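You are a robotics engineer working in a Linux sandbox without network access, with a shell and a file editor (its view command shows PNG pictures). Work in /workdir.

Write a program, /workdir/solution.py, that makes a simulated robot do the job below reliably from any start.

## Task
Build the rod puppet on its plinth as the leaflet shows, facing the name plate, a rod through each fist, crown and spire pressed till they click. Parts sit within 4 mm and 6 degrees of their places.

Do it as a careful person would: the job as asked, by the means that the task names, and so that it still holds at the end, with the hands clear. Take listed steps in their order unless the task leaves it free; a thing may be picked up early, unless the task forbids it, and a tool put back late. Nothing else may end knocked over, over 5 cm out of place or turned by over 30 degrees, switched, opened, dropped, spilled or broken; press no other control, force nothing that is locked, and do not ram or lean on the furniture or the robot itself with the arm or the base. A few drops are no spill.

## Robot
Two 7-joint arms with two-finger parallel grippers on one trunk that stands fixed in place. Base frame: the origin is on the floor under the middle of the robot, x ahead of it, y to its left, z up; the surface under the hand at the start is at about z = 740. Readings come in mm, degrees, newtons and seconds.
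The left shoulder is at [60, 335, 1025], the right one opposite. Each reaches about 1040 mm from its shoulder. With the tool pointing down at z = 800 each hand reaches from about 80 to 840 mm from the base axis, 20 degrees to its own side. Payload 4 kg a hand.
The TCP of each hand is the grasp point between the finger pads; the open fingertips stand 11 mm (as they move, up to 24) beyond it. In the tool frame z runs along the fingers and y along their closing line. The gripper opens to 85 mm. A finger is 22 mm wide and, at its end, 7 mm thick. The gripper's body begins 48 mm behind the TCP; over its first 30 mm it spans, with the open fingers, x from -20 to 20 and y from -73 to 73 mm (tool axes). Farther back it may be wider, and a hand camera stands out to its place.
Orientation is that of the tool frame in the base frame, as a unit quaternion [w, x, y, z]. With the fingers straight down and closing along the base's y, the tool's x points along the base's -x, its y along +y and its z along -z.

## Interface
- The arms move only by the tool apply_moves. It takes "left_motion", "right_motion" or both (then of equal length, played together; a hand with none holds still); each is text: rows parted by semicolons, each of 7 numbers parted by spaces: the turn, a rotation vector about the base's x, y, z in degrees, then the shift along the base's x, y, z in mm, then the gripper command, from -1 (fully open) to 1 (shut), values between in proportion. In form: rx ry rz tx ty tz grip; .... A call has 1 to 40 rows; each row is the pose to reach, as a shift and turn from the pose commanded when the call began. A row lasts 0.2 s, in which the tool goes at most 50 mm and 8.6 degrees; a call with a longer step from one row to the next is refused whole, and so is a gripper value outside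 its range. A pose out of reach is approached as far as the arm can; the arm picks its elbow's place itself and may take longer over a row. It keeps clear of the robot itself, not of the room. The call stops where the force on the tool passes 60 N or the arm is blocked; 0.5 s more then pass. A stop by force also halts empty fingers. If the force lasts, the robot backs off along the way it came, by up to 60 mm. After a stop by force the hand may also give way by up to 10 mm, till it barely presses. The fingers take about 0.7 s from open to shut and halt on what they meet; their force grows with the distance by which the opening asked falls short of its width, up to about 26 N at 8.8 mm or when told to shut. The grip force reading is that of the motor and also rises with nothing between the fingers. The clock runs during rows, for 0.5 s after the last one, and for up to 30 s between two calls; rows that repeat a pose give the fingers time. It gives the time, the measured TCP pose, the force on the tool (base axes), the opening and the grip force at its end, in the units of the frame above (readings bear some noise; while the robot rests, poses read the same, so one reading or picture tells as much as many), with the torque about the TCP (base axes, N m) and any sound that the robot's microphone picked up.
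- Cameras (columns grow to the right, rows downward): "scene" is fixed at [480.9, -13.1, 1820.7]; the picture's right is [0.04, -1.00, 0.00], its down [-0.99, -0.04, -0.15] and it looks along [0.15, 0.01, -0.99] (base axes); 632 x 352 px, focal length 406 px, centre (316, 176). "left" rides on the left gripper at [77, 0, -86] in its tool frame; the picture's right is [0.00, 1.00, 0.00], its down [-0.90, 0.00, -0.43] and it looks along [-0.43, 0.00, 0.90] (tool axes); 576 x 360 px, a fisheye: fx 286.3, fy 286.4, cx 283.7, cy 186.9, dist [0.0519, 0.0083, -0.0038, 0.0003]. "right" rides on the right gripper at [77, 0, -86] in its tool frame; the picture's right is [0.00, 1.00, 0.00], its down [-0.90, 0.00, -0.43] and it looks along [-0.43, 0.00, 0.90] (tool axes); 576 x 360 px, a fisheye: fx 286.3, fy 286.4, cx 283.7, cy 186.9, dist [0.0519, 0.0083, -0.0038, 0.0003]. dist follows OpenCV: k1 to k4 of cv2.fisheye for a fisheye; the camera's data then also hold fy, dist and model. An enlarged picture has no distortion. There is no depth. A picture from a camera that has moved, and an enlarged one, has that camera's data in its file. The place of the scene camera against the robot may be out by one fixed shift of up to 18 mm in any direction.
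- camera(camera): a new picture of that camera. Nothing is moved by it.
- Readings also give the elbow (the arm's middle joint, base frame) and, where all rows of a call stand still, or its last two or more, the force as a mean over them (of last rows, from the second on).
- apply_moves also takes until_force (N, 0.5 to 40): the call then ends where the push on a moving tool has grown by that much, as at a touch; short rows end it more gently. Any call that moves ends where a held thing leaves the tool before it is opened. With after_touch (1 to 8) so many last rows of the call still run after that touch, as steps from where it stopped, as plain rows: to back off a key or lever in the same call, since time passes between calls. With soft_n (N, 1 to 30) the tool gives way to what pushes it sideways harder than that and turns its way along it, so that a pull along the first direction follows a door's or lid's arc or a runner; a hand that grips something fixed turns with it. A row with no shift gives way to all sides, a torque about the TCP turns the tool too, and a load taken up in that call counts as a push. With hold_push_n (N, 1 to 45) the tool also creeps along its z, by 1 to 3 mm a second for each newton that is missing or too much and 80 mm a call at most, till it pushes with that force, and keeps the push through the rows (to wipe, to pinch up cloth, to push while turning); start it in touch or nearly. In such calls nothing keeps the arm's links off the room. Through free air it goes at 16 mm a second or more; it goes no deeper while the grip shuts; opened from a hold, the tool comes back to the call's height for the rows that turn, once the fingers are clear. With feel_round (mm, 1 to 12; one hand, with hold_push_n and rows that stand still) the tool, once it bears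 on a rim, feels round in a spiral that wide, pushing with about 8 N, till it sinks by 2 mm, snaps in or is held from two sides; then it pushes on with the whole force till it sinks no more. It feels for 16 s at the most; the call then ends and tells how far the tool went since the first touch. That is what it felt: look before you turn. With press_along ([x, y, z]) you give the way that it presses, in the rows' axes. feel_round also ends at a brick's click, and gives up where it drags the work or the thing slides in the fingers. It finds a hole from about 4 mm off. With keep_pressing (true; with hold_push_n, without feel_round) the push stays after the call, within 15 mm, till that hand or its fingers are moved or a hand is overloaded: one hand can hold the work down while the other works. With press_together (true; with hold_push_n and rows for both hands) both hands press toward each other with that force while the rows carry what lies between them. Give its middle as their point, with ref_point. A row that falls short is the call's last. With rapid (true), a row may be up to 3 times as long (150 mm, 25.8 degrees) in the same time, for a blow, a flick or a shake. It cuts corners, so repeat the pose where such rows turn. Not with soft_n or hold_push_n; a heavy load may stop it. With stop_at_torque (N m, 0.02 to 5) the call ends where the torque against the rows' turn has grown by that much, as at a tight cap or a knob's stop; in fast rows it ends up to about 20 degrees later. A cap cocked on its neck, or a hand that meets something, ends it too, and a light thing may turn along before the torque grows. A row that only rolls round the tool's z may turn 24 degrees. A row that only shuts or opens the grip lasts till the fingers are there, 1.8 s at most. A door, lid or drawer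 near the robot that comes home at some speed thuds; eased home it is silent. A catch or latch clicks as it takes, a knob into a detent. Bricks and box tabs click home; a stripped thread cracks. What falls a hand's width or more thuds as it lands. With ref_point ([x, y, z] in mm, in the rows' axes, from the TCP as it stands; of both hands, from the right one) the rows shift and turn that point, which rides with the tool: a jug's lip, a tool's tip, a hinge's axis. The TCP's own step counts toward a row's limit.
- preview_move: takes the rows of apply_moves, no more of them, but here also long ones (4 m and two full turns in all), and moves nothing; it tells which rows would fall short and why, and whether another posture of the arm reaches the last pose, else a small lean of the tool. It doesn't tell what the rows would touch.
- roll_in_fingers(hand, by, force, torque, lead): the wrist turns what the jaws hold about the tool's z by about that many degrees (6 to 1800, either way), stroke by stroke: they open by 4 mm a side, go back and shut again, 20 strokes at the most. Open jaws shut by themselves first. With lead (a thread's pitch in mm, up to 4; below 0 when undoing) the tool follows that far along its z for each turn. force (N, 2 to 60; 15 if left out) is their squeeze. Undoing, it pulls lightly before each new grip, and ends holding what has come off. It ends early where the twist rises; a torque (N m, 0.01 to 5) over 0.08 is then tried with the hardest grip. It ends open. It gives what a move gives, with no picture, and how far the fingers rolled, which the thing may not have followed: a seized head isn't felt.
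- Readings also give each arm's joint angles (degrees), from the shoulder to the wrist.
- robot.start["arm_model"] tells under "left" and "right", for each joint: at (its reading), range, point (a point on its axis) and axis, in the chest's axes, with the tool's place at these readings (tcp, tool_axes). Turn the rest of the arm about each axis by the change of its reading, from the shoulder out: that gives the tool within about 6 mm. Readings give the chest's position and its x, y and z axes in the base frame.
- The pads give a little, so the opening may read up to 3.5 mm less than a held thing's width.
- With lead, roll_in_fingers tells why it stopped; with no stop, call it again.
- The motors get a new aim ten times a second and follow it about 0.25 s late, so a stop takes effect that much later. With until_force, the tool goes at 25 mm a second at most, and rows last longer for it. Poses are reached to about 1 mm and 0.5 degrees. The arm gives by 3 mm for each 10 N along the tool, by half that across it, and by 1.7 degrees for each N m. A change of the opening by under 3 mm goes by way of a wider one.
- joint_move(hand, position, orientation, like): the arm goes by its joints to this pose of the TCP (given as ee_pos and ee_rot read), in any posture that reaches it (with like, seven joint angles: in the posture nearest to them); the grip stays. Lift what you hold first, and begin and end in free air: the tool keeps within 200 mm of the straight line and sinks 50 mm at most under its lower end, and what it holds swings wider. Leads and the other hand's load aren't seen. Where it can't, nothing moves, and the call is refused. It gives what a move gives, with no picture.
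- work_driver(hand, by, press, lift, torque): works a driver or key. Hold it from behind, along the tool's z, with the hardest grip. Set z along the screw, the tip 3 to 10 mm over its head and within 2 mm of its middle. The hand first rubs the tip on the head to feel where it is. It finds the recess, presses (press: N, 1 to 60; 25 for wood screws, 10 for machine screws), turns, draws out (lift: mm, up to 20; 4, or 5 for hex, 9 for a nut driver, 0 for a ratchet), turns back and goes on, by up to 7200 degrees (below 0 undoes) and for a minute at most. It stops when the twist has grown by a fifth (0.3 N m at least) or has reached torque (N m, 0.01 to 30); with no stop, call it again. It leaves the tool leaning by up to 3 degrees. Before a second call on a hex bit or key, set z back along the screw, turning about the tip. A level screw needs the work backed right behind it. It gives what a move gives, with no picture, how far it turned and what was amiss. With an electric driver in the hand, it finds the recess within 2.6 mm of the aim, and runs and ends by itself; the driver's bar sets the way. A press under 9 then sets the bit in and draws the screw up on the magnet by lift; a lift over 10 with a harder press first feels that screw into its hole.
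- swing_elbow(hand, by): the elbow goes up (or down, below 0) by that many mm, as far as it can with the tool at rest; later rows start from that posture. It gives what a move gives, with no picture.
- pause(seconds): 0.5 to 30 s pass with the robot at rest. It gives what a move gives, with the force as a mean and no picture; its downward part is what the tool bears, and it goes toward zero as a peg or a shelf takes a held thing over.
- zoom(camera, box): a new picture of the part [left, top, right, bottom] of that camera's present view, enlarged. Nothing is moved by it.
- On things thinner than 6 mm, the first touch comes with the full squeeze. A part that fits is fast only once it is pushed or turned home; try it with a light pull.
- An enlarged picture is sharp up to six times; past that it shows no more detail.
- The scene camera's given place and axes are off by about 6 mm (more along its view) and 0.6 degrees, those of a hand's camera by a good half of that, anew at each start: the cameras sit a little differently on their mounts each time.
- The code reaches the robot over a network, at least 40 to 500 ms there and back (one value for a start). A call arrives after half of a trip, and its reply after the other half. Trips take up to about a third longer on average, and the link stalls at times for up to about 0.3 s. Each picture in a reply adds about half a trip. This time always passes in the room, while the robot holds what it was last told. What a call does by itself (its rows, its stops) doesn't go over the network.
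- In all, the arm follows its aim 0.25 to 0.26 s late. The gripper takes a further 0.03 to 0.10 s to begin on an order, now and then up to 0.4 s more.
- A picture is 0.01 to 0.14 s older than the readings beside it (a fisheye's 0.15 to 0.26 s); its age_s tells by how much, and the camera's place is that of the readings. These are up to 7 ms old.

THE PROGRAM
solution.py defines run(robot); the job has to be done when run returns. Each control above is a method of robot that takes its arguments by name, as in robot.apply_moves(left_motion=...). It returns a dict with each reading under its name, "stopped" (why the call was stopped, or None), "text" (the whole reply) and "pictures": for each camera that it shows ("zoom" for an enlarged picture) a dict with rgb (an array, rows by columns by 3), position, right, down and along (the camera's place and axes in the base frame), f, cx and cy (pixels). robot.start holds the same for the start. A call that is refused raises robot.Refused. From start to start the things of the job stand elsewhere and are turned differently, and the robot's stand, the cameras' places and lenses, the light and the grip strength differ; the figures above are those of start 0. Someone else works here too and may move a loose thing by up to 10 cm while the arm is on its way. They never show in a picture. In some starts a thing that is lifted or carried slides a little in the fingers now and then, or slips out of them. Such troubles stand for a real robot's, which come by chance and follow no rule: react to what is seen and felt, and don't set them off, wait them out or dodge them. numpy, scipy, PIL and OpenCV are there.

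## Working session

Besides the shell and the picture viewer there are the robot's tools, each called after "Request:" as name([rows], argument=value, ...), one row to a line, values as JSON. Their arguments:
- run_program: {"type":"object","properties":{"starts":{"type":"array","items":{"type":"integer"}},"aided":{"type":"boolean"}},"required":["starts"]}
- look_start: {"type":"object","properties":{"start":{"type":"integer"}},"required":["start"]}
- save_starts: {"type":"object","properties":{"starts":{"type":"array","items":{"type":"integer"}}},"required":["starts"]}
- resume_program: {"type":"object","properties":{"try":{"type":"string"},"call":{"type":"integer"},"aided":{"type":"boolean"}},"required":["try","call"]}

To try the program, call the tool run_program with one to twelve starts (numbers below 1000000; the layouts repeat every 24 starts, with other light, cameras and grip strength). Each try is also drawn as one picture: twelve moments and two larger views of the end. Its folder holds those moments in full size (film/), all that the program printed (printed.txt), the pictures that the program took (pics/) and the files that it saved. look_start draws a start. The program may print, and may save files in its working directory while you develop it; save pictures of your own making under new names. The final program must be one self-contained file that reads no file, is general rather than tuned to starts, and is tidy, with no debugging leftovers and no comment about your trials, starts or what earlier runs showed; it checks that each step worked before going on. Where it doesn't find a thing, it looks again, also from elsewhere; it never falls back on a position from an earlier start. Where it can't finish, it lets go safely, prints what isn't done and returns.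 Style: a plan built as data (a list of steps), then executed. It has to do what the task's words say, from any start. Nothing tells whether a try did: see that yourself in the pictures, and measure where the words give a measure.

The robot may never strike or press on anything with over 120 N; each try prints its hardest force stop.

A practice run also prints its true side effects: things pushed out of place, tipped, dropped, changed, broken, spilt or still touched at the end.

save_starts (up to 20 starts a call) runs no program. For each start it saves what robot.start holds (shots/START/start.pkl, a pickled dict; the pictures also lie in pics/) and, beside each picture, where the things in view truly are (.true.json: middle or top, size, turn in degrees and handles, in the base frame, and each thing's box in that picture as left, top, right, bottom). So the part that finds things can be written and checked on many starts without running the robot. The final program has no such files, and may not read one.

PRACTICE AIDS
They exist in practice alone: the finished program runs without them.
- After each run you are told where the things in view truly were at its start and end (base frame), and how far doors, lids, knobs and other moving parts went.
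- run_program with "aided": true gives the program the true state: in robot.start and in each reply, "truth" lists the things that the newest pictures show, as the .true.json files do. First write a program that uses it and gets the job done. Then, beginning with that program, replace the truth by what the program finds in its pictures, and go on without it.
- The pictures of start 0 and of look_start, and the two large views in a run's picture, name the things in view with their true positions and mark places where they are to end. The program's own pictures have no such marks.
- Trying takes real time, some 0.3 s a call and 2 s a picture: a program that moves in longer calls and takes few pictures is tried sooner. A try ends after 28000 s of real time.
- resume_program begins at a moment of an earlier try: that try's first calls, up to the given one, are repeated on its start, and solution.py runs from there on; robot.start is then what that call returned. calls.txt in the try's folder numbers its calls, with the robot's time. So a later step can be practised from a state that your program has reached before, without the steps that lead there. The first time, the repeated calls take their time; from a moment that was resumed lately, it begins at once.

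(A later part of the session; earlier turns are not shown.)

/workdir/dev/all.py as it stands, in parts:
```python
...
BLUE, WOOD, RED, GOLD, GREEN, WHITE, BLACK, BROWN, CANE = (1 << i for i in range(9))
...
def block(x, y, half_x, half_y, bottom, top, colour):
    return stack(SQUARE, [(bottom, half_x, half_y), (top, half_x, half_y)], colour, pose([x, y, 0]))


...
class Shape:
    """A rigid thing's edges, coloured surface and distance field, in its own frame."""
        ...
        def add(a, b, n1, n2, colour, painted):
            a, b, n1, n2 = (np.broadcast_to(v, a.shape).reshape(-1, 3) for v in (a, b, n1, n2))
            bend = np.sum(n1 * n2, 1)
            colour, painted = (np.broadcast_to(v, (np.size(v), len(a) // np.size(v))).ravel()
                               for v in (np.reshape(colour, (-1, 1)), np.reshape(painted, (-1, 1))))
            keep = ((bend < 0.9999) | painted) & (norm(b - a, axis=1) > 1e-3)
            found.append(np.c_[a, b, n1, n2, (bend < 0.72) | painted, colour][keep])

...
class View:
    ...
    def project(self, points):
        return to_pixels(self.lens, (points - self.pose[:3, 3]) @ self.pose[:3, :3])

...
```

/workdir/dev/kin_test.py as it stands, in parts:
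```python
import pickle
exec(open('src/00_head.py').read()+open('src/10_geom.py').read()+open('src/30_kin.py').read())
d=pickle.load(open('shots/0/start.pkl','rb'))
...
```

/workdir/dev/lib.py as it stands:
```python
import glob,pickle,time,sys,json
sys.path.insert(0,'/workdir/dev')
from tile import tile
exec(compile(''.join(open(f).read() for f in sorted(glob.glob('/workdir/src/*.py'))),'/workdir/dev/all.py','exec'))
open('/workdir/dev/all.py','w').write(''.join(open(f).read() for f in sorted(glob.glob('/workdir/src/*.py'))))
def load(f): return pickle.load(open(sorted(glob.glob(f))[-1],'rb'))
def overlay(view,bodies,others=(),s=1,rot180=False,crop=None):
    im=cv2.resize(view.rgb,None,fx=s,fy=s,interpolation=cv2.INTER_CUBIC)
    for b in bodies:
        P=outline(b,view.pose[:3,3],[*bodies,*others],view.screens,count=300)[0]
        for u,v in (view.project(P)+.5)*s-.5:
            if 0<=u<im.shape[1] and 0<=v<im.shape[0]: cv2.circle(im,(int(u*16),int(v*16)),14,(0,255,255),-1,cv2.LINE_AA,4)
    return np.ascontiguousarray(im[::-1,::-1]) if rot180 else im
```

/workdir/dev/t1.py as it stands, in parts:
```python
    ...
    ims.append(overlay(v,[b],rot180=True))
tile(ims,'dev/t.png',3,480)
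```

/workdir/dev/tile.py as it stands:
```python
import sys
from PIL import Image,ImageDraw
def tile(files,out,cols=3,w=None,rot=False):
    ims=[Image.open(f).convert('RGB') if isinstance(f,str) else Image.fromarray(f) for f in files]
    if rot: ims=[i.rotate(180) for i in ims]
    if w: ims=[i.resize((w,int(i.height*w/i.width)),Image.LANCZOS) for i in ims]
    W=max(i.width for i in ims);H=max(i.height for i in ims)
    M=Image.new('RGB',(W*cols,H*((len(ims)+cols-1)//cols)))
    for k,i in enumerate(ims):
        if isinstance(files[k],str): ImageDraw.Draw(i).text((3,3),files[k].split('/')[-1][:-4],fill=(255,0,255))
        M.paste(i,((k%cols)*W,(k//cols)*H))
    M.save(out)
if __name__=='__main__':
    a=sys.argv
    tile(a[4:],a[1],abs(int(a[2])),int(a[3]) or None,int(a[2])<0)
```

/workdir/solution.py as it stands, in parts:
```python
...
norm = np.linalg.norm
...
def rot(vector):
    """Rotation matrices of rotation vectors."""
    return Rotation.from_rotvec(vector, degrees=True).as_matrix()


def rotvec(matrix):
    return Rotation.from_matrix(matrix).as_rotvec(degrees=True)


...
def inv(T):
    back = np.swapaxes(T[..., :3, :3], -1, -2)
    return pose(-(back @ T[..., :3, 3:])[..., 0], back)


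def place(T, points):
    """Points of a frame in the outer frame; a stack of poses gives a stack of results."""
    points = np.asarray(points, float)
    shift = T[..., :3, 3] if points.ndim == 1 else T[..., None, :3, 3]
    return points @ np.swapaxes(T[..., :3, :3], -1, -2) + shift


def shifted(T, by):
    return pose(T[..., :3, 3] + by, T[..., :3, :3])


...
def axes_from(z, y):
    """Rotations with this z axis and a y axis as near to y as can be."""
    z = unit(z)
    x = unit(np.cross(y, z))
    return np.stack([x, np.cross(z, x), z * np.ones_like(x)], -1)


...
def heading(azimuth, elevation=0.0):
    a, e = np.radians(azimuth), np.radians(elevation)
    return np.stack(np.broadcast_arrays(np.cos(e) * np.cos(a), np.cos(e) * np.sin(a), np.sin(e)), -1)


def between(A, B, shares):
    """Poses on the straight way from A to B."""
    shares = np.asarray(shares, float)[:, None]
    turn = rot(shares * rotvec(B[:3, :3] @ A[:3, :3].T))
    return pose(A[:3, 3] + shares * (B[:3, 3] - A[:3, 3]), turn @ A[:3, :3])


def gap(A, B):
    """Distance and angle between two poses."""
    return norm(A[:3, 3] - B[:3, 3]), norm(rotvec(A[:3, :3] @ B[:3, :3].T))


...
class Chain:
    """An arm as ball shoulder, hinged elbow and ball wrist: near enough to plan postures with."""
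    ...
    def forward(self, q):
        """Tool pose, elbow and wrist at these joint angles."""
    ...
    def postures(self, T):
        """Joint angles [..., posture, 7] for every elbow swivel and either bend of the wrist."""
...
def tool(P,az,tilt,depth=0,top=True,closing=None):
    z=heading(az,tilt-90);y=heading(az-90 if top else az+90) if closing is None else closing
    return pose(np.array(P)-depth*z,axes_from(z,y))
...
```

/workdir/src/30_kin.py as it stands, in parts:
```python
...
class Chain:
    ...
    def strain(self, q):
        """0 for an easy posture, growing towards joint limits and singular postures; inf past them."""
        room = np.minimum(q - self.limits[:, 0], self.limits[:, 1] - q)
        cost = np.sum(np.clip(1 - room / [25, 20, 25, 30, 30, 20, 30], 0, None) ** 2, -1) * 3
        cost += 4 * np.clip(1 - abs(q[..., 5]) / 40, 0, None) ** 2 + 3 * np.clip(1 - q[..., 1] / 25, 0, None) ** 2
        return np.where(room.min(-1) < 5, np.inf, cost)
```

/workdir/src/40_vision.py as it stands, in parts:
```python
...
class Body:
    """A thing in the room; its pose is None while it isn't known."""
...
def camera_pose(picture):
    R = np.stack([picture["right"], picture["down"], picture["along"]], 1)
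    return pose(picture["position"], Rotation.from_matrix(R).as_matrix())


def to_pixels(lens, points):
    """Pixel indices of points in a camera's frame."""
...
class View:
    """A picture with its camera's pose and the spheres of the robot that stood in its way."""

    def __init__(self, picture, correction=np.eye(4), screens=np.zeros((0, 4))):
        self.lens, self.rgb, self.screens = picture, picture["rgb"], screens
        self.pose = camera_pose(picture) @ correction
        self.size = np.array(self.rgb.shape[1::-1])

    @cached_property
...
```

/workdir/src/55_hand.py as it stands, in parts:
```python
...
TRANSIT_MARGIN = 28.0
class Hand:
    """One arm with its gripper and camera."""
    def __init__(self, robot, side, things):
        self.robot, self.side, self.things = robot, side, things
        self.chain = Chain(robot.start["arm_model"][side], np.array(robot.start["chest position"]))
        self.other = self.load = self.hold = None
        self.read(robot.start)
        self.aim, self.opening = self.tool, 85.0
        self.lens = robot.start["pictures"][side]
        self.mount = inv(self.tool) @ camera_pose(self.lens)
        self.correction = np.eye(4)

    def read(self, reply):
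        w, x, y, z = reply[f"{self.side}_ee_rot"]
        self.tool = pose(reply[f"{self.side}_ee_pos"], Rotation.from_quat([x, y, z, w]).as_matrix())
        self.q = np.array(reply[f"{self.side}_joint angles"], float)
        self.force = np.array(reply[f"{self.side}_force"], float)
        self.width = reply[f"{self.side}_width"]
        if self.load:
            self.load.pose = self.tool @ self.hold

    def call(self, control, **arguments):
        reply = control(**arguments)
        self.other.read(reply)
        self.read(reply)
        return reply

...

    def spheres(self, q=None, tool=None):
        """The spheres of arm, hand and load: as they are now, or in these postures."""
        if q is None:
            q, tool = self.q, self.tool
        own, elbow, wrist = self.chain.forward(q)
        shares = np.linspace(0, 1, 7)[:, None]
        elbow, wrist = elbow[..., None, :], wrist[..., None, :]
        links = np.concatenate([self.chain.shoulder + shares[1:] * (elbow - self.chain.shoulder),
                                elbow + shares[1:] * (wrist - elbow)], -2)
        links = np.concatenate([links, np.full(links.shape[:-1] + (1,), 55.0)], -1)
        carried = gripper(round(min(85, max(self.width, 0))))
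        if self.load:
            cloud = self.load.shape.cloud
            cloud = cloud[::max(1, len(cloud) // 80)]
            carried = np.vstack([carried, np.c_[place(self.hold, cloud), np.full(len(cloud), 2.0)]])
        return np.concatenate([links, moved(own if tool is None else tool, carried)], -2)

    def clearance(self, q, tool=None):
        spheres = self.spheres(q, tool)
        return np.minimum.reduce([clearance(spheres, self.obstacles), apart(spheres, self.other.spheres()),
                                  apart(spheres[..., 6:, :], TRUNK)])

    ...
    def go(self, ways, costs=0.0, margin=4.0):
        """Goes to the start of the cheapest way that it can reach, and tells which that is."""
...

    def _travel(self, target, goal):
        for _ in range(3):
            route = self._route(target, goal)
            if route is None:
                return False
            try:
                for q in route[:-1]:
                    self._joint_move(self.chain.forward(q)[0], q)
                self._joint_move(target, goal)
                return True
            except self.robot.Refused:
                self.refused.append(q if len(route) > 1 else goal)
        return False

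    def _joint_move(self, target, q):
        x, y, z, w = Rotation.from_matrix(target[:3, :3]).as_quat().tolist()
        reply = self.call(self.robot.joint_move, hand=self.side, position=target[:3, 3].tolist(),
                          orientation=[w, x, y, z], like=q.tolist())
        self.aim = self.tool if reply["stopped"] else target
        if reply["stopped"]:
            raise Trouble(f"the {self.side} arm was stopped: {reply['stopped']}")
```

```bash
cd /workdir && python3 - <<'E'
s=open('src/55_hand.py').read()
i=s.index("    def _travel(");j=s.index("    def _joint_move(")
s=s[:i]+'''    def _travel(self, target, goal):
        """Follows a clear route by the joints, in shorter legs where a long one is refused."""
        for longest in (150, 50, 20):
            route = self._route(goal)
            if route is None:
                return False
            legs = [a + (b - a) * share for a, b in zip(route, route[1:])
                    for share in np.linspace(0, 1, math.ceil(abs(b - a).max() / longest + 1e-6) + 1)[1:]]
            try:
                for q in legs[:-1]:
                    self._joint_move(self.chain.forward(q)[0], q)
                self._joint_move(target, goal)
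                return True
            except self.robot.Refused:
                continue
        return False

    def _route(self, goal):
        """Postures from here to the goal with clear straight ways between them, or None."""
        error = self.tool[:3, 3] - self.chain.forward(self.q)[0][:3, 3]
        ends = [(self.tool, self.clearance(self.q, self.tool)), (self.chain.forward(goal)[0], self.clearance(goal))]

        def clear(a, b):
            q = np.linspace(a, b, int(abs(b - a).max() / 1.5) + 3)
            tools = shifted(self.chain.forward(q)[0], error * np.exp(-abs(q - self.q).max(1, keepdims=True) / 20))
            way = tools[:, :3, 3]
            if (way[:, 2].min() < min(way[0, 2], way[-1, 2]) - 35
                    or norm(way - np.linspace(way[0], way[-1], len(q)), axis=1).max() > 170):
                return False
            need = np.minimum(TRANSIT_MARGIN, np.min([free - 2 + 0.2 * norm(way - end[:3, 3], axis=1)
                                                      for end, free in ends], 0))
            return all(np.all(self.clearance(q[k::3], tools[k::3]) >= need[k::3]) for k in range(3))

        if clear(self.q, goal):
            return [self.q, goal]
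        nodes = [self.q, goal]
        for q, (end, _) in zip(nodes[:2], ends):
            backs = [shifted(end, up * Z - back * end[:3, 2]) for up in (0, 50, 120, 220) for back in (0, 50, 120)]
            options = self.chain.postures(np.array(backs[1:]))
            nodes += list(options[np.arange(len(options)), norm(options - q, axis=-1).argmin(1)])
        rng = np.random.default_rng(0)
        scatter = rng.normal(size=(240, 7)) * rng.uniform(8, 35, (240, 1))
        nodes = np.vstack([nodes, self.q + rng.random((240, 1)) * (goal - self.q) + scatter])
        usable = np.all((nodes > self.chain.limits[:, 0] + 5) & (nodes < self.chain.limits[:, 1] - 5), 1)
        usable &= (nodes[:, 1] > 8) & (nodes[:, 3] > 20) & (abs(nodes[:, 5]) > 12)
        usable[usable] = self.clearance(nodes[usable]) > 8
        nodes = nodes[usable | (np.arange(len(nodes)) < 2)]
        change = nodes[:, None] - nodes
        costs = abs(change).max(-1) + 0.3 * norm(change, axis=-1) + 25
        costs[0, 1], checked = np.inf, set()
        for _ in range(150):
            before = dijkstra(costs, indices=0, return_predecessors=True)[1]
            if before[1] < 0:
                break
            path = [1]
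            while path[0]:
                path.insert(0, before[path[0]])
            for leg in zip(path, path[1:]):
                if leg not in checked and not clear(*nodes[list(leg)]):
                    costs[leg] = np.inf
                    costs[:, [i for i in leg if i > 1]] += 6
                    break
                checked.add(leg)
            else:
                return list(nodes[path])
        return None

'''+s[j:]+'''
    def slide(self, target=None, opening=None, step=30.0, settle=1, **options):
        """Moves the tool along a straight line, so many mm a row, and sets the fingers."""
        start, target = self.aim, self.aim if target is None else target
        self.opening = self.opening if opening is None else float(np.clip(opening, 0, 85))
        distance, turn = gap(target, start)
        count = min(max(1, math.ceil(distance / step), math.ceil(turn / min(6, step))), 40 - settle)
        way = between(start, target, np.minimum(np.arange(1, count + settle + 1) / count, 1))
        rows = np.c_[rotvec(way[:, :3, :3] @ start[:3, :3].T), way[:, :3, 3] - start[:3, 3],
                     np.full(len(way), 1 - self.opening / 42.5)]
        motion = "; ".join(" ".join(f"{v:.3f}" for v in row) for row in rows)
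        reply = self.call(self.robot.apply_moves, **{f"{self.side}_motion": motion}, **options)
        self.aim = target
        if "on the row's line" in (reply["stopped"] or "") and distance > 0.1:
            done = (self.tool[:3, 3] - start[:3, 3]) @ (target[:3, 3] - start[:3, 3]) / distance ** 2
            self.aim = between(start, target, [np.clip(done, 0, 1)])[0]
        elif reply["stopped"]:
            self.aim = self.tool
        return reply

    def viewpoints(self, point, directions, distances):
        """Tool poses from which the camera sees a point clear of the fingers, at every roll."""
        directions = np.reshape(directions, (-1, 1, 1, 3))
        rolls = rot(Z * np.arange(0, 360, 30.0)[:, None]) @ rot(X * -14)
        eyes = point - directions * np.reshape(distances, (-1, 1, 1))
        return (pose(eyes, axes_from(directions, np.cross(directions, [0.01, 0, 1])) @ rolls)
                @ inv(self.mount)).reshape(-1, 4, 4)

    def look(self, points=None):
        """A view of the hand's camera, enlarged to hold the points."""
        return take_view(self, self.tool @ self.mount, points)


def take_view(camera, eye, points, screens=None):
    pass
'''
s=s[:s.index("    def look(self")]
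open('src/55_hand.py','w').write(s.rstrip()+"\n")
s=open('src/55_hand.py').read()
s=s.replace('''        self.lens = robot.start["pictures"][side]
        self.mount = inv(self.tool) @ camera_pose(self.lens)
        self.correction = np.eye(4)
''','''        self.mount = inv(self.tool) @ camera_pose(robot.start["pictures"][side])
''')
s+='''

class Camera:
    """The scene camera, or the camera that rides on a hand."""

    def __init__(self, robot, name, hands):
        self.robot, self.name, self.hands = robot, name, hands
        self.lens = robot.start["pictures"][name]
        self.hand = next((h for h in hands if h.side == name), None)
        self.correction = np.eye(4)

    @property
    def pose(self):
        return (self.hand.tool @ self.hand.mount if self.hand else camera_pose(self.lens)) @ self.correction

    def screens(self):
        """The spheres of the robot that may stand in the way."""
        spheres = np.vstack([h.spheres(loaded=False) for h in self.hands])
        return spheres[norm(spheres[:, :3] - self.pose[:3, 3], axis=1) > spheres[:, 3] + 25]

    def view(self, points=None):
        """A new view: of all, or enlarged to hold the points; None if they are out of sight."""
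        if points is None:
            return View(self.robot.camera(camera=self.name)["pictures"][self.name], self, self.screens())
        size = np.array(self.lens["rgb"].shape[1::-1])
        pixels = to_pixels(self.lens, place(inv(self.pose), points))
        if not np.all((pixels > 0) & (pixels < size), 1).any():
            return None
        low, high = np.clip(pixels.min(0) - 4, 0, size), np.clip(pixels.max(0) + 4, 0, size)
        half = np.maximum((high - low) / 2, size[0] / 14)
        middle = np.clip((low + high) / 2, half, size - half)
        box = np.rint([*middle - half, *middle + half]).astype(int).tolist()
        return View(self.robot.zoom(camera=self.name, box=box)["pictures"]["zoom"], self, self.screens())
'''
s=s.replace("def spheres(self, q=None, tool=None):","def spheres(self, q=None, tool=None, loaded=True):").replace("        if self.load:\n            cloud","        if self.load and loaded:\n            cloud")
open('src/55_hand.py','w').write(s)
s=open('src/40_vision.py').read()
s=s.replace('''    def __init__(self, picture, correction=np.eye(4), screens=np.zeros((0, 4))):
        self.lens, self.rgb, self.screens = picture, picture["rgb"], screens
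        self.pose = camera_pose(picture) @ correction
        self.size = np.array(self.rgb.shape[1::-1])
''','''    def __init__(self, picture, camera, screens):
        self.lens, self.rgb, self.camera, self.screens = picture, picture["rgb"], camera, screens
        self.size = np.array(self.rgb.shape[1::-1])
        self.given = camera_pose(picture)
        self.pose = self.given @ camera.correction
''')
open('src/40_vision.py','w').write(s)
E
cat > dev/build.sh <<'E'
#!/bin/bash
# usage: dev/build.sh [tail.py ...]
cd /workdir; cat src/*.py "$@" > solution.py; python3 -m py_compile solution.py && wc -l solution.py
E
chmod +x dev/build.sh
cat > dev/common.py <<'E'

import pickle, time, os, json
class Spy:
    def __init__(s, robot):
        s._r = robot; s.start = robot.start; s.Refused = robot.Refused; s.log = open('log.txt', 'w'); s.n = 0; s.t = 0; s.truth = {}
    def note(s, *a):
        print('   #', *a, file=s.log, flush=True)
    def __getattr__(s, name):
        f = getattr(s._r, name)
        def g(**k):
            d = {a: (v if not a.endswith('motion') else f"{v.count(';')+1}r " + v.split(';')[-1]) if a not in ('position', 'like', 'orientation') else np.round(v, 0 if a != 'orientation' else 2).tolist() for a, v in k.items()}
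            try: r = f(**k)
            except s.Refused as e:
                print('REFUSED', name, d, e, file=s.log, flush=True); raise
            s.n += 1; s.t = r.get('time_s', s.t)
            side = k.get('hand') or next((a[:-7] for a in k if a.endswith('motion')), None)
            out = {a[len(side) + 1:]: r[a] for a in r if side and a in (side + '_ee_pos', side + '_force', side + '_width')}
            if name == 'joint_move': out['dq'] = round(abs(np.array(r[side + '_joint angles']) - k['like']).max())
            extra = {a: r[a] for a in r if not a.startswith(('left_', 'right_', 'chest')) and a not in ('text', 'pictures', 'time_s', 'truth') and r[a]}
            print(s.n, f'{s.t:.0f}s', name, *d.values(), '->', *out.values(), extra or '', file=s.log, flush=True)
            if r.get('truth'):
                t = r['truth']; s.last_truth = t['things'] if isinstance(t, dict) else t
            return r
        return g
def pack(v, **extra):
    p = dict(v.lens); p['rgb'] = cv2.imencode('.png', v.rgb)[1]
    return dict(picture=p, camera=v.camera.name, screens=v.screens.astype('f4'), correction=v.camera.correction, **extra)
E
cat > dev/collect_survey.py <<'E'

def run(robot):
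    robot = Spy(robot); t0 = time.process_time()
    print(os.cpu_count(), os.getcwd())
    blanket = Body('blanket', Shape([block(750, -50, 330, 560, 740, 990, WOOD), block(1000, -100, 150, 330, 740, 1130, WOOD)], cell=15), np.eye(4))
    things = [blanket]
    hands = [Hand(robot, s, things) for s in ('left', 'right')]
    hands[0].other, hands[1].other = hands[1], hands[0]
    cams = {n: Camera(robot, n, hands) for n in ('left', 'right', 'scene')}
    out = []
    def snap(c, P, tag):
        v = cams[c].view(P)
        if v: out.append(pack(v, tag=tag, truth=robot.last_truth))
    def tile_(x, y, h=170): return np.array([[x + a, y + b, z] for a in (-h, h) for b in (-h, h) for z in (740, 780)], float)
    C = np.array([660, -70, 760.])
    def rest(h):
        o = h.chain.outward
        P = np.array([720, 200, 750.]) if o > 0 else np.array([640, -350, 750.])
        h.go(h.viewpoints(P, heading([-15 * o, -25 * o] if o > 0 else [0, 10], -52), [470])[:, None], margin=10)
    for h in hands: rest(h)
    for h in hands:
        o = h.chain.outward
        for k, (az, el, d) in enumerate([(-60 * o, -55, 430), (0, -84, 420), (5 * o, -48, 450)]):
            h.go(h.viewpoints(C, heading([az, az + 10, az - 10], el), [d, d + 30])[:, None], margin=10); h.rest()
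            snap(h.side, None, f'full{k}'); snap(h.side, tile_(640, -70), f'mid{k}')
            if k == 1: snap(h.side, tile_(720, 250) if o > 0 else tile_(620, -400), 'side1')
        rest(h); h.rest()
        snap(h.side, None, 'full3'); snap(h.side, tile_(720, 250, 200) if o > 0 else tile_(620, -400), 'side3')
    snap('scene', None, 'full')
    for k, t in enumerate([tile_(720, 250, 220), tile_(660, -70, 220), tile_(620, -400, 220)]): snap('scene', t, f'tile{k}')
    pickle.dump(dict(views=out, q=[h.q for h in hands]), open('survey.pkl', 'wb'))
    print('cpu', round(time.process_time() - t0, 1), 'sim', robot.t, 'calls', robot.n)
E
dev/build.sh dev/common.py dev/collect_survey.py
cat > dev/fake.py <<'E'
# kinematic stand-in for the robot, to try planning offline
from lib import *
class Fake:
    class Refused(Exception): pass
    def __init__(s,n):
        s.start=load(f'shots/{n}/start.pkl');s.r=dict(s.start);s.ch={k:Chain(s.start['arm_model'][k],np.array(s.start['chest position'])) for k in('left','right')};s.r['truth']=[1];s.r['time_s']=0
    def set(s,side,T,q):
        x,y,z,w=Rotation.from_matrix(T[:3,:3]).as_quat();s.r={**s.r,side+'_ee_pos':T[:3,3].round(1).tolist(),side+'_ee_rot':[w,x,y,z],side+'_joint angles':list(q)}
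    def joint_move(s,hand,position,orientation,like):
        w,x,y,z=orientation;s.r['time_s']+=1+abs(np.array(like)-s.r[hand+'_joint angles']).max()/18
        s.set(hand,pose(position,Rotation.from_quat([x,y,z,w]).as_matrix()),like);return s.r
    def pause(s,seconds):return s.r
    def camera(s,camera):return s.r
    def zoom(s,camera,box):return {**s.r,'pictures':{'zoom':s.start['pictures'][camera]}}
E
cat > dev/t2.py <<'E'
from fake import *
exec(open('dev/common.py').read());exec(open('dev/collect_survey.py').read())
import os;F=[Fake(n) for n in map(int,sys.argv[1:])];os.chdir('/tmp')
for f in F:
    try: run(f)
    except Trouble as e: print(e)
E
python3 dev/t2.py 0 1 3 13 15 20 22; cut -c1-170 /tmp/log.txt | grep joint_move
```

```text
990 solution.py
2 /tmp
cpu 3.0 sim 56.550778237041 calls 46
2 /tmp
cpu 2.5 sim 55.49897508751925 calls 46
2 /tmp
cpu 2.4 sim 56.541694496465105 calls 45
2 /tmp
cpu 3.0 sim 58.433044079134305 calls 46
2 /tmp
cpu 2.2 sim 55.37986690026402 calls 44
2 /tmp
cpu 2.1 sim 55.97485856233174 calls 45
2 /tmp
cpu 2.4 sim 57.23080547045381 calls 46
1 4s joint_move left [551.0, 198.0, 1119.0] [0.21, 0.08, 0.97, 0.0] [-34.0, 21.0, -75.0, 88.0, 36.0, 67.0, 145.0] -> [551.2, 198.0, 1118.5] [0.0, 0.7, -0.1] 85.4 0 {'arm_
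2 6s joint_move left [545.0, 247.0, 1078.0] [0.23, 0.13, 0.97, -0.03] [-53.0, 28.0, -91.0, 99.0, 42.0, 59.0, 149.0] -> [545.5, 246.9, 1077.9] [0.0, 0.7, -0.1] 85.4 0 {'ar
3 9s joint_move right [502.0, -184.0, 1161.0] [0.24, 0.03, 0.96, 0.12] [-75.0, 9.0, -102.0, 95.0, 10.0, 56.0, 150.0] -> [501.9, -183.8, 1161.2] [-1.0, 0.7, -0.4] 85.1 0 {
4 13s joint_move right [435.0, -400.0, 1058.0] [0.2, 0.45, 0.84, 0.21] [-135.0, 15.0, -120.0, 119.0, -9.0, 40.0, 146.0] -> [435.4, -399.7, 1058.4] [-1.0, 0.7, -0.4] 85.1 
5 15s joint_move left [582.0, 103.0, 1071.0] [0.08, -0.06, 0.96, -0.26] [-27.0, 36.0, -66.0, 80.0, 14.0, 59.0, 141.0] -> [582.5, 103.0, 1071.3] [0.0, 0.7, -0.1] 85.4 0 {'
9 20s joint_move left [637.0, -5.0, 1078.0] [-0.04, -0.64, 0.76, -0.11] [23.0, 48.0, -12.0, 30.0, 0.0, 93.0, 70.0] -> [636.6, -5.5, 1077.8] [0.0, 0.7, -0.1] 85.4 0 {'arm_
14 24s joint_move left [457.0, -125.0, 1082.0] [0.26, -0.12, 0.96, 0.03] [56.0, 35.0, -15.0, 59.0, 39.0, 84.0, 93.0] -> [457.4, -124.6, 1081.9] [0.0, 0.7, -0.1] 85.4 0 {'
18 29s joint_move left [556.0, 130.0, 1130.0] [0.26, 0.05, 0.96, -0.0] [-20.0, 21.0, -70.0, 87.0, 43.0, 67.0, 129.0] -> [556.2, 129.9, 1130.0] [0.0, 0.7, -0.1] 85.4 0 {'a
19 32s joint_move left [545.0, 247.0, 1078.0] [0.23, 0.13, 0.97, -0.03] [-53.0, 28.0, -91.0, 99.0, 42.0, 59.0, 149.0] -> [545.5, 246.9, 1077.9] [0.0, 0.7, -0.1] 85.4 0 {'
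23 38s joint_move right [533.0, -289.0, 1071.0] [-0.2, 0.8, 0.45, 0.34] [-46.0, 17.0, -29.0, 102.0, -44.0, 60.0, 99.0] -> [532.8, -288.5, 1071.2] [-1.0, 0.7, -0.4] 85.1 0
24 39s joint_move right [533.0, -289.0, 1021.0] [-0.2, 0.8, 0.45, 0.34] [-42.0, 21.0, -26.0, 107.0, -47.0, 54.0, 107.0] -> [532.8, -288.5, 1021.2] [-1.0, 0.7, -0.4] 85.1 
28 42s joint_move right [642.0, -206.0, 1134.0] [-0.1, 0.72, 0.59, 0.35] [-20.0, 23.0, -21.0, 78.0, -31.0, 60.0, 92.0] -> [641.5, -205.8, 1134.2] [-1.0, 0.7, -0.4] 85.1 0
29 45s joint_move right [618.0, -121.0, 1077.0] [-0.03, 0.75, 0.65, 0.11] [9.0, 33.0, -15.0, 58.0, 2.0, 79.0, 60.0] -> [618.0, -120.8, 1077.3] [-1.0, 0.7, -0.4] 85.1 0 {'
34 48s joint_move right [476.0, -20.0, 1058.0] [0.26, 0.13, 0.96, -0.04] [36.0, 21.0, -24.0, 89.0, 41.0, 68.0, 93.0] -> [475.6, -20.4, 1057.7] [-1.0, 0.7, -0.4] 85.1 0 {'
38 51s joint_move right [669.0, -82.0, 1133.0] [0.53, -0.03, 0.85, -0.01] [55.0, 20.0, 26.0, 101.0, 84.0, 22.0, 78.0] -> [668.9, -82.2, 1132.6] [-1.0, 0.7, -0.4] 85.1 0 {
39 57s joint_move right [461.0, -382.0, 1076.0] [0.23, -0.08, 0.97, 0.02] [72.0, 20.0, 111.0, 110.0, 137.0, -63.0, 62.0] -> [460.8, -381.8, 1076.1] [-1.0, 0.7, -0.4] 85.1
```

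```bash
cd /workdir && python3 - <<'E'
s=open('src/30_kin.py').read()
s=s.replace("        return np.where(room.min(-1) < 5","        cost += 2 * (q[..., 4] / 150) ** 4\n        return np.where(room.min(-1) < 5")
open('src/30_kin.py','w').write(s)
E
dev/build.sh dev/common.py dev/collect_survey.py
```

```text
991 solution.py
```

Request:
run_program(starts=[19,15], aided=true)

```text
start 19: the program ran to its end; ended at 72 s after 46 calls; force stops 0; side effects: none; picture: runs/010_start19/film.png
truly, at the start (base frame, mm): puppet plinth middle [702.0, -53.0, 755.0], turned -99.0 degrees; centre rod middle [845.0, 162.0, 872.0], turned -91.0 degrees; carved skirt middle [633.0, 137.0, 787.0], turned 9.0 degrees; carved belt middle [541.0, 40.0, 747.0], turned 7.0 degrees; painted torso middle [778.0, 308.0, 790.0], turned -91.0 degrees; gilt back wing middle [847.0, 312.0, 799.0], turned -91.0 degrees; gilt collar middle [563.0, 250.0, 746.0], turned 111.0 degrees; white-faced head middle [761.0, 204.0, 793.0], turned -91.0 degrees; upper arm middle [685.0, -370.0, 768.0], turned -78.0 degrees; forearm middle [641.0, -209.0, 776.0], turned -102.0 degrees; hand rod middle [730.0, -227.0, 860.0], turned -102.0 degrees; upper arm middle [594.0, -335.0, 768.0], turned -132.0 degrees; forearm middle [629.0, -268.0, 776.0], turned -102.0 degrees; hand rod middle [717.0, -291.0, 860.0], turned -102.0 degrees; gilt crown middle [521.0, -113.0, 760.0], turned -65.0 degrees; crown spire middle [494.0, -226.0, 756.0], turned -171.0 degrees
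truly, at the end (base frame, mm): puppet plinth middle [702.0, -53.0, 755.0], turned -99.0 degrees; centre rod middle [845.0, 162.0, 872.0], turned -91.0 degrees; carved skirt middle [633.0, 137.0, 787.0], turned 9.0 degrees; carved belt middle [541.0, 40.0, 747.0], turned 7.0 degrees; painted torso middle [778.0, 308.0, 790.0], turned -91.0 degrees; gilt back wing middle [847.0, 312.0, 799.0], turned -91.0 degrees; gilt collar middle [563.0, 250.0, 746.0], turned 111.0 degrees; white-faced head middle [761.0, 204.0, 793.0], turned -91.0 degrees; upper arm middle [685.0, -370.0, 768.0], turned -78.0 degrees; forearm middle [641.0, -209.0, 776.0], turned -102.0 degrees; hand rod middle [730.0, -227.0, 860.0], turned -102.0 degrees; upper arm middle [594.0, -335.0, 768.0], turned -132.0 degrees; forearm middle [629.0, -268.0, 776.0], turned -102.0 degrees; hand rod middle [717.0, -291.0, 860.0], turned -102.0 degrees; gilt crown middle [521.0, -113.0, 760.0], turned -65.0 degrees; crown spire middle [494.0, -226.0, 756.0], turned -171.0 degrees
2 /workdir/runs/010_start19
cpu 3.4 sim 69.0 calls 46

start 15: the program ran to its end; ended at 71 s after 45 calls; force stops 0; side effects: none; picture: runs/010_start15/film.png
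truly, at the start (base frame, mm): puppet plinth middle [568.0, -139.0, 755.0], turned -48.0 degrees; centre rod middle [817.0, 23.0, 872.0], turned -100.0 degrees; carved skirt middle [542.0, 78.0, 787.0], turned 55.0 degrees; carved belt middle [584.0, 197.0, 747.0], turned -100.0 degrees; painted torso middle [775.0, 178.0, 790.0], turned -100.0 degrees; gilt back wing middle [844.0, 171.0, 799.0], turned -100.0 degrees; gilt collar middle [733.0, 310.0, 746.0], turned 130.0 degrees; white-faced head middle [742.0, 77.0, 793.0], turned -100.0 degrees; upper arm middle [682.0, -478.0, 768.0], turned -21.0 degrees; forearm middle [657.0, -315.0, 776.0], turned -98.0 degrees; hand rod middle [747.0, -328.0, 860.0], turned -98.0 degrees; upper arm middle [589.0, -487.0, 767.0], turned 23.0 degrees; forearm middle [649.0, -375.0, 776.0], turned -98.0 degrees; hand rod middle [738.0, -393.0, 860.0], turned -98.0 degrees; gilt crown middle [532.0, -278.0, 760.0], turned -77.0 degrees; crown spire middle [488.0, -224.0, 756.0], turned 17.0 degrees
truly, at the end (base frame, mm): puppet plinth middle [568.0, -139.0, 755.0], turned -48.0 degrees; centre rod middle [817.0, 23.0, 872.0], turned -100.0 degrees; carved skirt middle [542.0, 78.0, 787.0], turned 55.0 degrees; carved belt middle [584.0, 197.0, 747.0], turned -100.0 degrees; painted torso middle [775.0, 178.0, 790.0], turned -100.0 degrees; gilt back wing middle [844.0, 171.0, 799.0], turned -100.0 degrees; gilt collar middle [733.0, 310.0, 746.0], turned 130.0 degrees; white-faced head middle [742.0, 77.0, 793.0], turned -100.0 degrees; upper arm middle [682.0, -478.0, 768.0], turned -21.0 degrees; forearm middle [657.0, -315.0, 776.0], turned -98.0 degrees; hand rod middle [747.0, -328.0, 860.0], turned -98.0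 degrees; upper arm middle [589.0, -487.0, 767.0], turned 23.0 degrees; forearm middle [649.0, -375.0, 776.0], turned -98.0 degrees; hand rod middle [738.0, -393.0, 860.0], turned -98.0 degrees; gilt crown middle [532.0, -278.0, 760.0], turned -77.0 degrees; crown spire middle [488.0, -224.0, 756.0], turned 17.0 degrees
2 /workdir/runs/010_start15
cpu 3.4 sim 68.4 calls 45
```

```bash
cd /workdir && grep -h "joint_move\|REFUSED" runs/010_start19/log.txt | cut -c1-200; du -sh runs/010_start19; cat >> dev/lib.py <<'E'
class Cam0:
    def __init__(s,name,c=np.eye(4)): s.name=name;s.correction=c
def unpack(d,cams=None):
    p=dict(d['picture']);p['rgb']=cv2.imdecode(p['rgb'],1)
    c=cams[d['camera']] if cams else Cam0(d['camera'],d['correction'])
    v=View(p,c,d['screens'].astype(float));v.tag=d.get('tag');v.truth=d.get('truth');v.d=d;return v
def survey(s):
    cams={n:Cam0(n) for n in('left','right','scene')}
    return [unpack(d,cams) for d in load(f'runs/*_start{s}/survey.pkl')['views']],cams
E
cat > dev/m2.py <<'E'
from lib import *
V,_=survey(19)
ims=[]
for v in V:
    im=v.rgb.copy()
    for c in v.screens[::3]:
        if (c[:3]-v.pose[:3,3])@v.pose[:3,2]>0:
            u=v.project(c[:3]); 
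            if abs(u).max()<2000: cv2.circle(im,tuple(u.astype(int).tolist()),int(c[3]/norm(c[:3]-v.pose[:3,3])*v.lens['f']),(255,0,255),1)
    im=cv2.resize(im,None,fx=250/max(im.shape),fy=250/max(im.shape),interpolation=cv2.INTER_AREA)
    cv2.putText(im,v.camera.name+' '+v.tag,(2,12),0,.4,(255,255,0));ims.append(im)
tile(ims,'dev/t.png',6)
E
python3 dev/m2.py
```

```text
1 4s joint_move left [543.0, 248.0, 1077.0] [0.23, 0.13, 0.97, -0.03] [-54.0, 28.0, -91.0, 99.0, 42.0, 59.0, 149.0] -> [543.4, 248.4, 1076.9] [0.4, -0.6, -0.5] 85.5 3 
2 7s joint_move right [505.0, -175.0, 1165.0] [0.24, 0.03, 0.96, 0.14] [-72.0, 11.0, -100.0, 94.0, 11.0, 56.0, 148.0] -> [505.8, -174.8, 1165.8] [0.1, -0.8, 0.2] 85.2 10 
3 10s joint_move right [435.0, -401.0, 1059.0] [0.2, 0.45, 0.84, 0.21] [-135.0, 15.0, -120.0, 119.0, -9.0, 41.0, 147.0] -> [435.4, -400.7, 1058.6] [0.3, -0.1, 1.0] 85.2 10 
4 13s joint_move left [591.0, 90.0, 1046.0] [0.07, -0.06, 0.96, -0.26] [-24.0, 38.0, -64.0, 81.0, 16.0, 56.0, 140.0] -> [591.2, 89.2, 1046.1] [0.4, 0.3, -0.8] 85.5 2 
8 18s joint_move left [640.0, 51.0, 1148.0] [0.01, -0.48, 0.85, -0.21] [5.0, 36.0, -33.0, 46.0, 8.0, 81.0, 91.0] -> [640.7, 51.3, 1148.6] [0.2, -0.1, -0.7] 85.5 1 
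9 21s joint_move left [636.0, -8.0, 1078.0] [-0.04, -0.64, 0.76, -0.11] [23.0, 48.0, -12.0, 29.0, 0.0, 94.0, 69.0] -> [635.9, -7.9, 1078.2] [-0.1, 0.2, -0.4] 85.5 1 
14 26s joint_move left [455.0, -125.0, 1081.0] [0.26, -0.12, 0.96, 0.03] [56.0, 35.0, -15.0, 60.0, 39.0, 84.0, 93.0] -> [455.1, -125.2, 1080.8] [0.4, -0.1, 0.3] 85.5 1 
18 33s joint_move left [556.0, 130.0, 1127.0] [0.26, 0.04, 0.97, -0.0] [-20.0, 21.0, -70.0, 87.0, 43.0, 66.0, 129.0] -> [555.4, 130.3, 1127.1] [0.1, -0.2, -0.3] 85.5 3 
19 35s joint_move left [543.0, 248.0, 1077.0] [0.23, 0.13, 0.97, -0.03] [-54.0, 28.0, -91.0, 99.0, 42.0, 59.0, 149.0] -> [543.5, 247.4, 1077.0] [0.3, -0.7, -0.4] 85.5 4 
23 42s joint_move right [532.0, -289.0, 1141.0] [-0.2, 0.8, 0.45, 0.34] [-50.0, 14.0, -34.0, 93.0, -41.0, 69.0, 89.0] -> [532.1, -289.2, 1140.8] [0.8, -0.2, -0.1] 85.2 1 
24 44s joint_move right [532.0, -289.0, 1021.0] [-0.2, 0.8, 0.45, 0.34] [-42.0, 21.0, -26.0, 107.0, -47.0, 54.0, 107.0] -> [532.1, -289.3, 1020.1] [0.8, -0.2, -0.9] 85.2 1 
28 48s joint_move right [605.0, -127.0, 1244.0] [-0.02, 0.64, 0.64, 0.43] [-18.0, 10.0, -27.0, 81.0, -33.0, 52.0, 95.0] -> [604.9, -126.8, 1244.3] [-0.6, -0.5, 0.6] 85.2 2 
29 51s joint_move right [618.0, -122.0, 1078.0] [-0.03, 0.75, 0.65, 0.11] [9.0, 33.0, -15.0, 58.0, 1.0, 79.0, 60.0] -> [618.0, -121.4, 1077.7] [-0.3, 0.2, -0.3] 85.2 1 
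34 56s joint_move right [476.0, -21.0, 1059.0] [0.26, 0.13, 0.96, -0.04] [36.0, 21.0, -24.0, 88.0, 41.0, 68.0, 93.0] -> [475.9, -20.8, 1058.7] [0.2, 0.1, 1.4] 85.2 1 
38 63s joint_move right [543.0, -193.0, 1103.0] [0.18, 0.26, 0.93, 0.19] [-47.0, 15.0, -70.0, 97.0, 11.0, 49.0, 125.0] -> [542.9, -193.2, 1102.5] [-0.5, -0.4, 0.3] 85.2 4 
39 68s joint_move right [435.0, -401.0, 1059.0] [0.2, 0.45, 0.84, 0.21] [-135.0, 15.0, -120.0, 119.0, -9.0, 41.0, 147.0] -> [435.1, -400.7, 1058.2] [-0.2, 0.2, 0.1] 85.2 10 
21M	runs/010_start19
```

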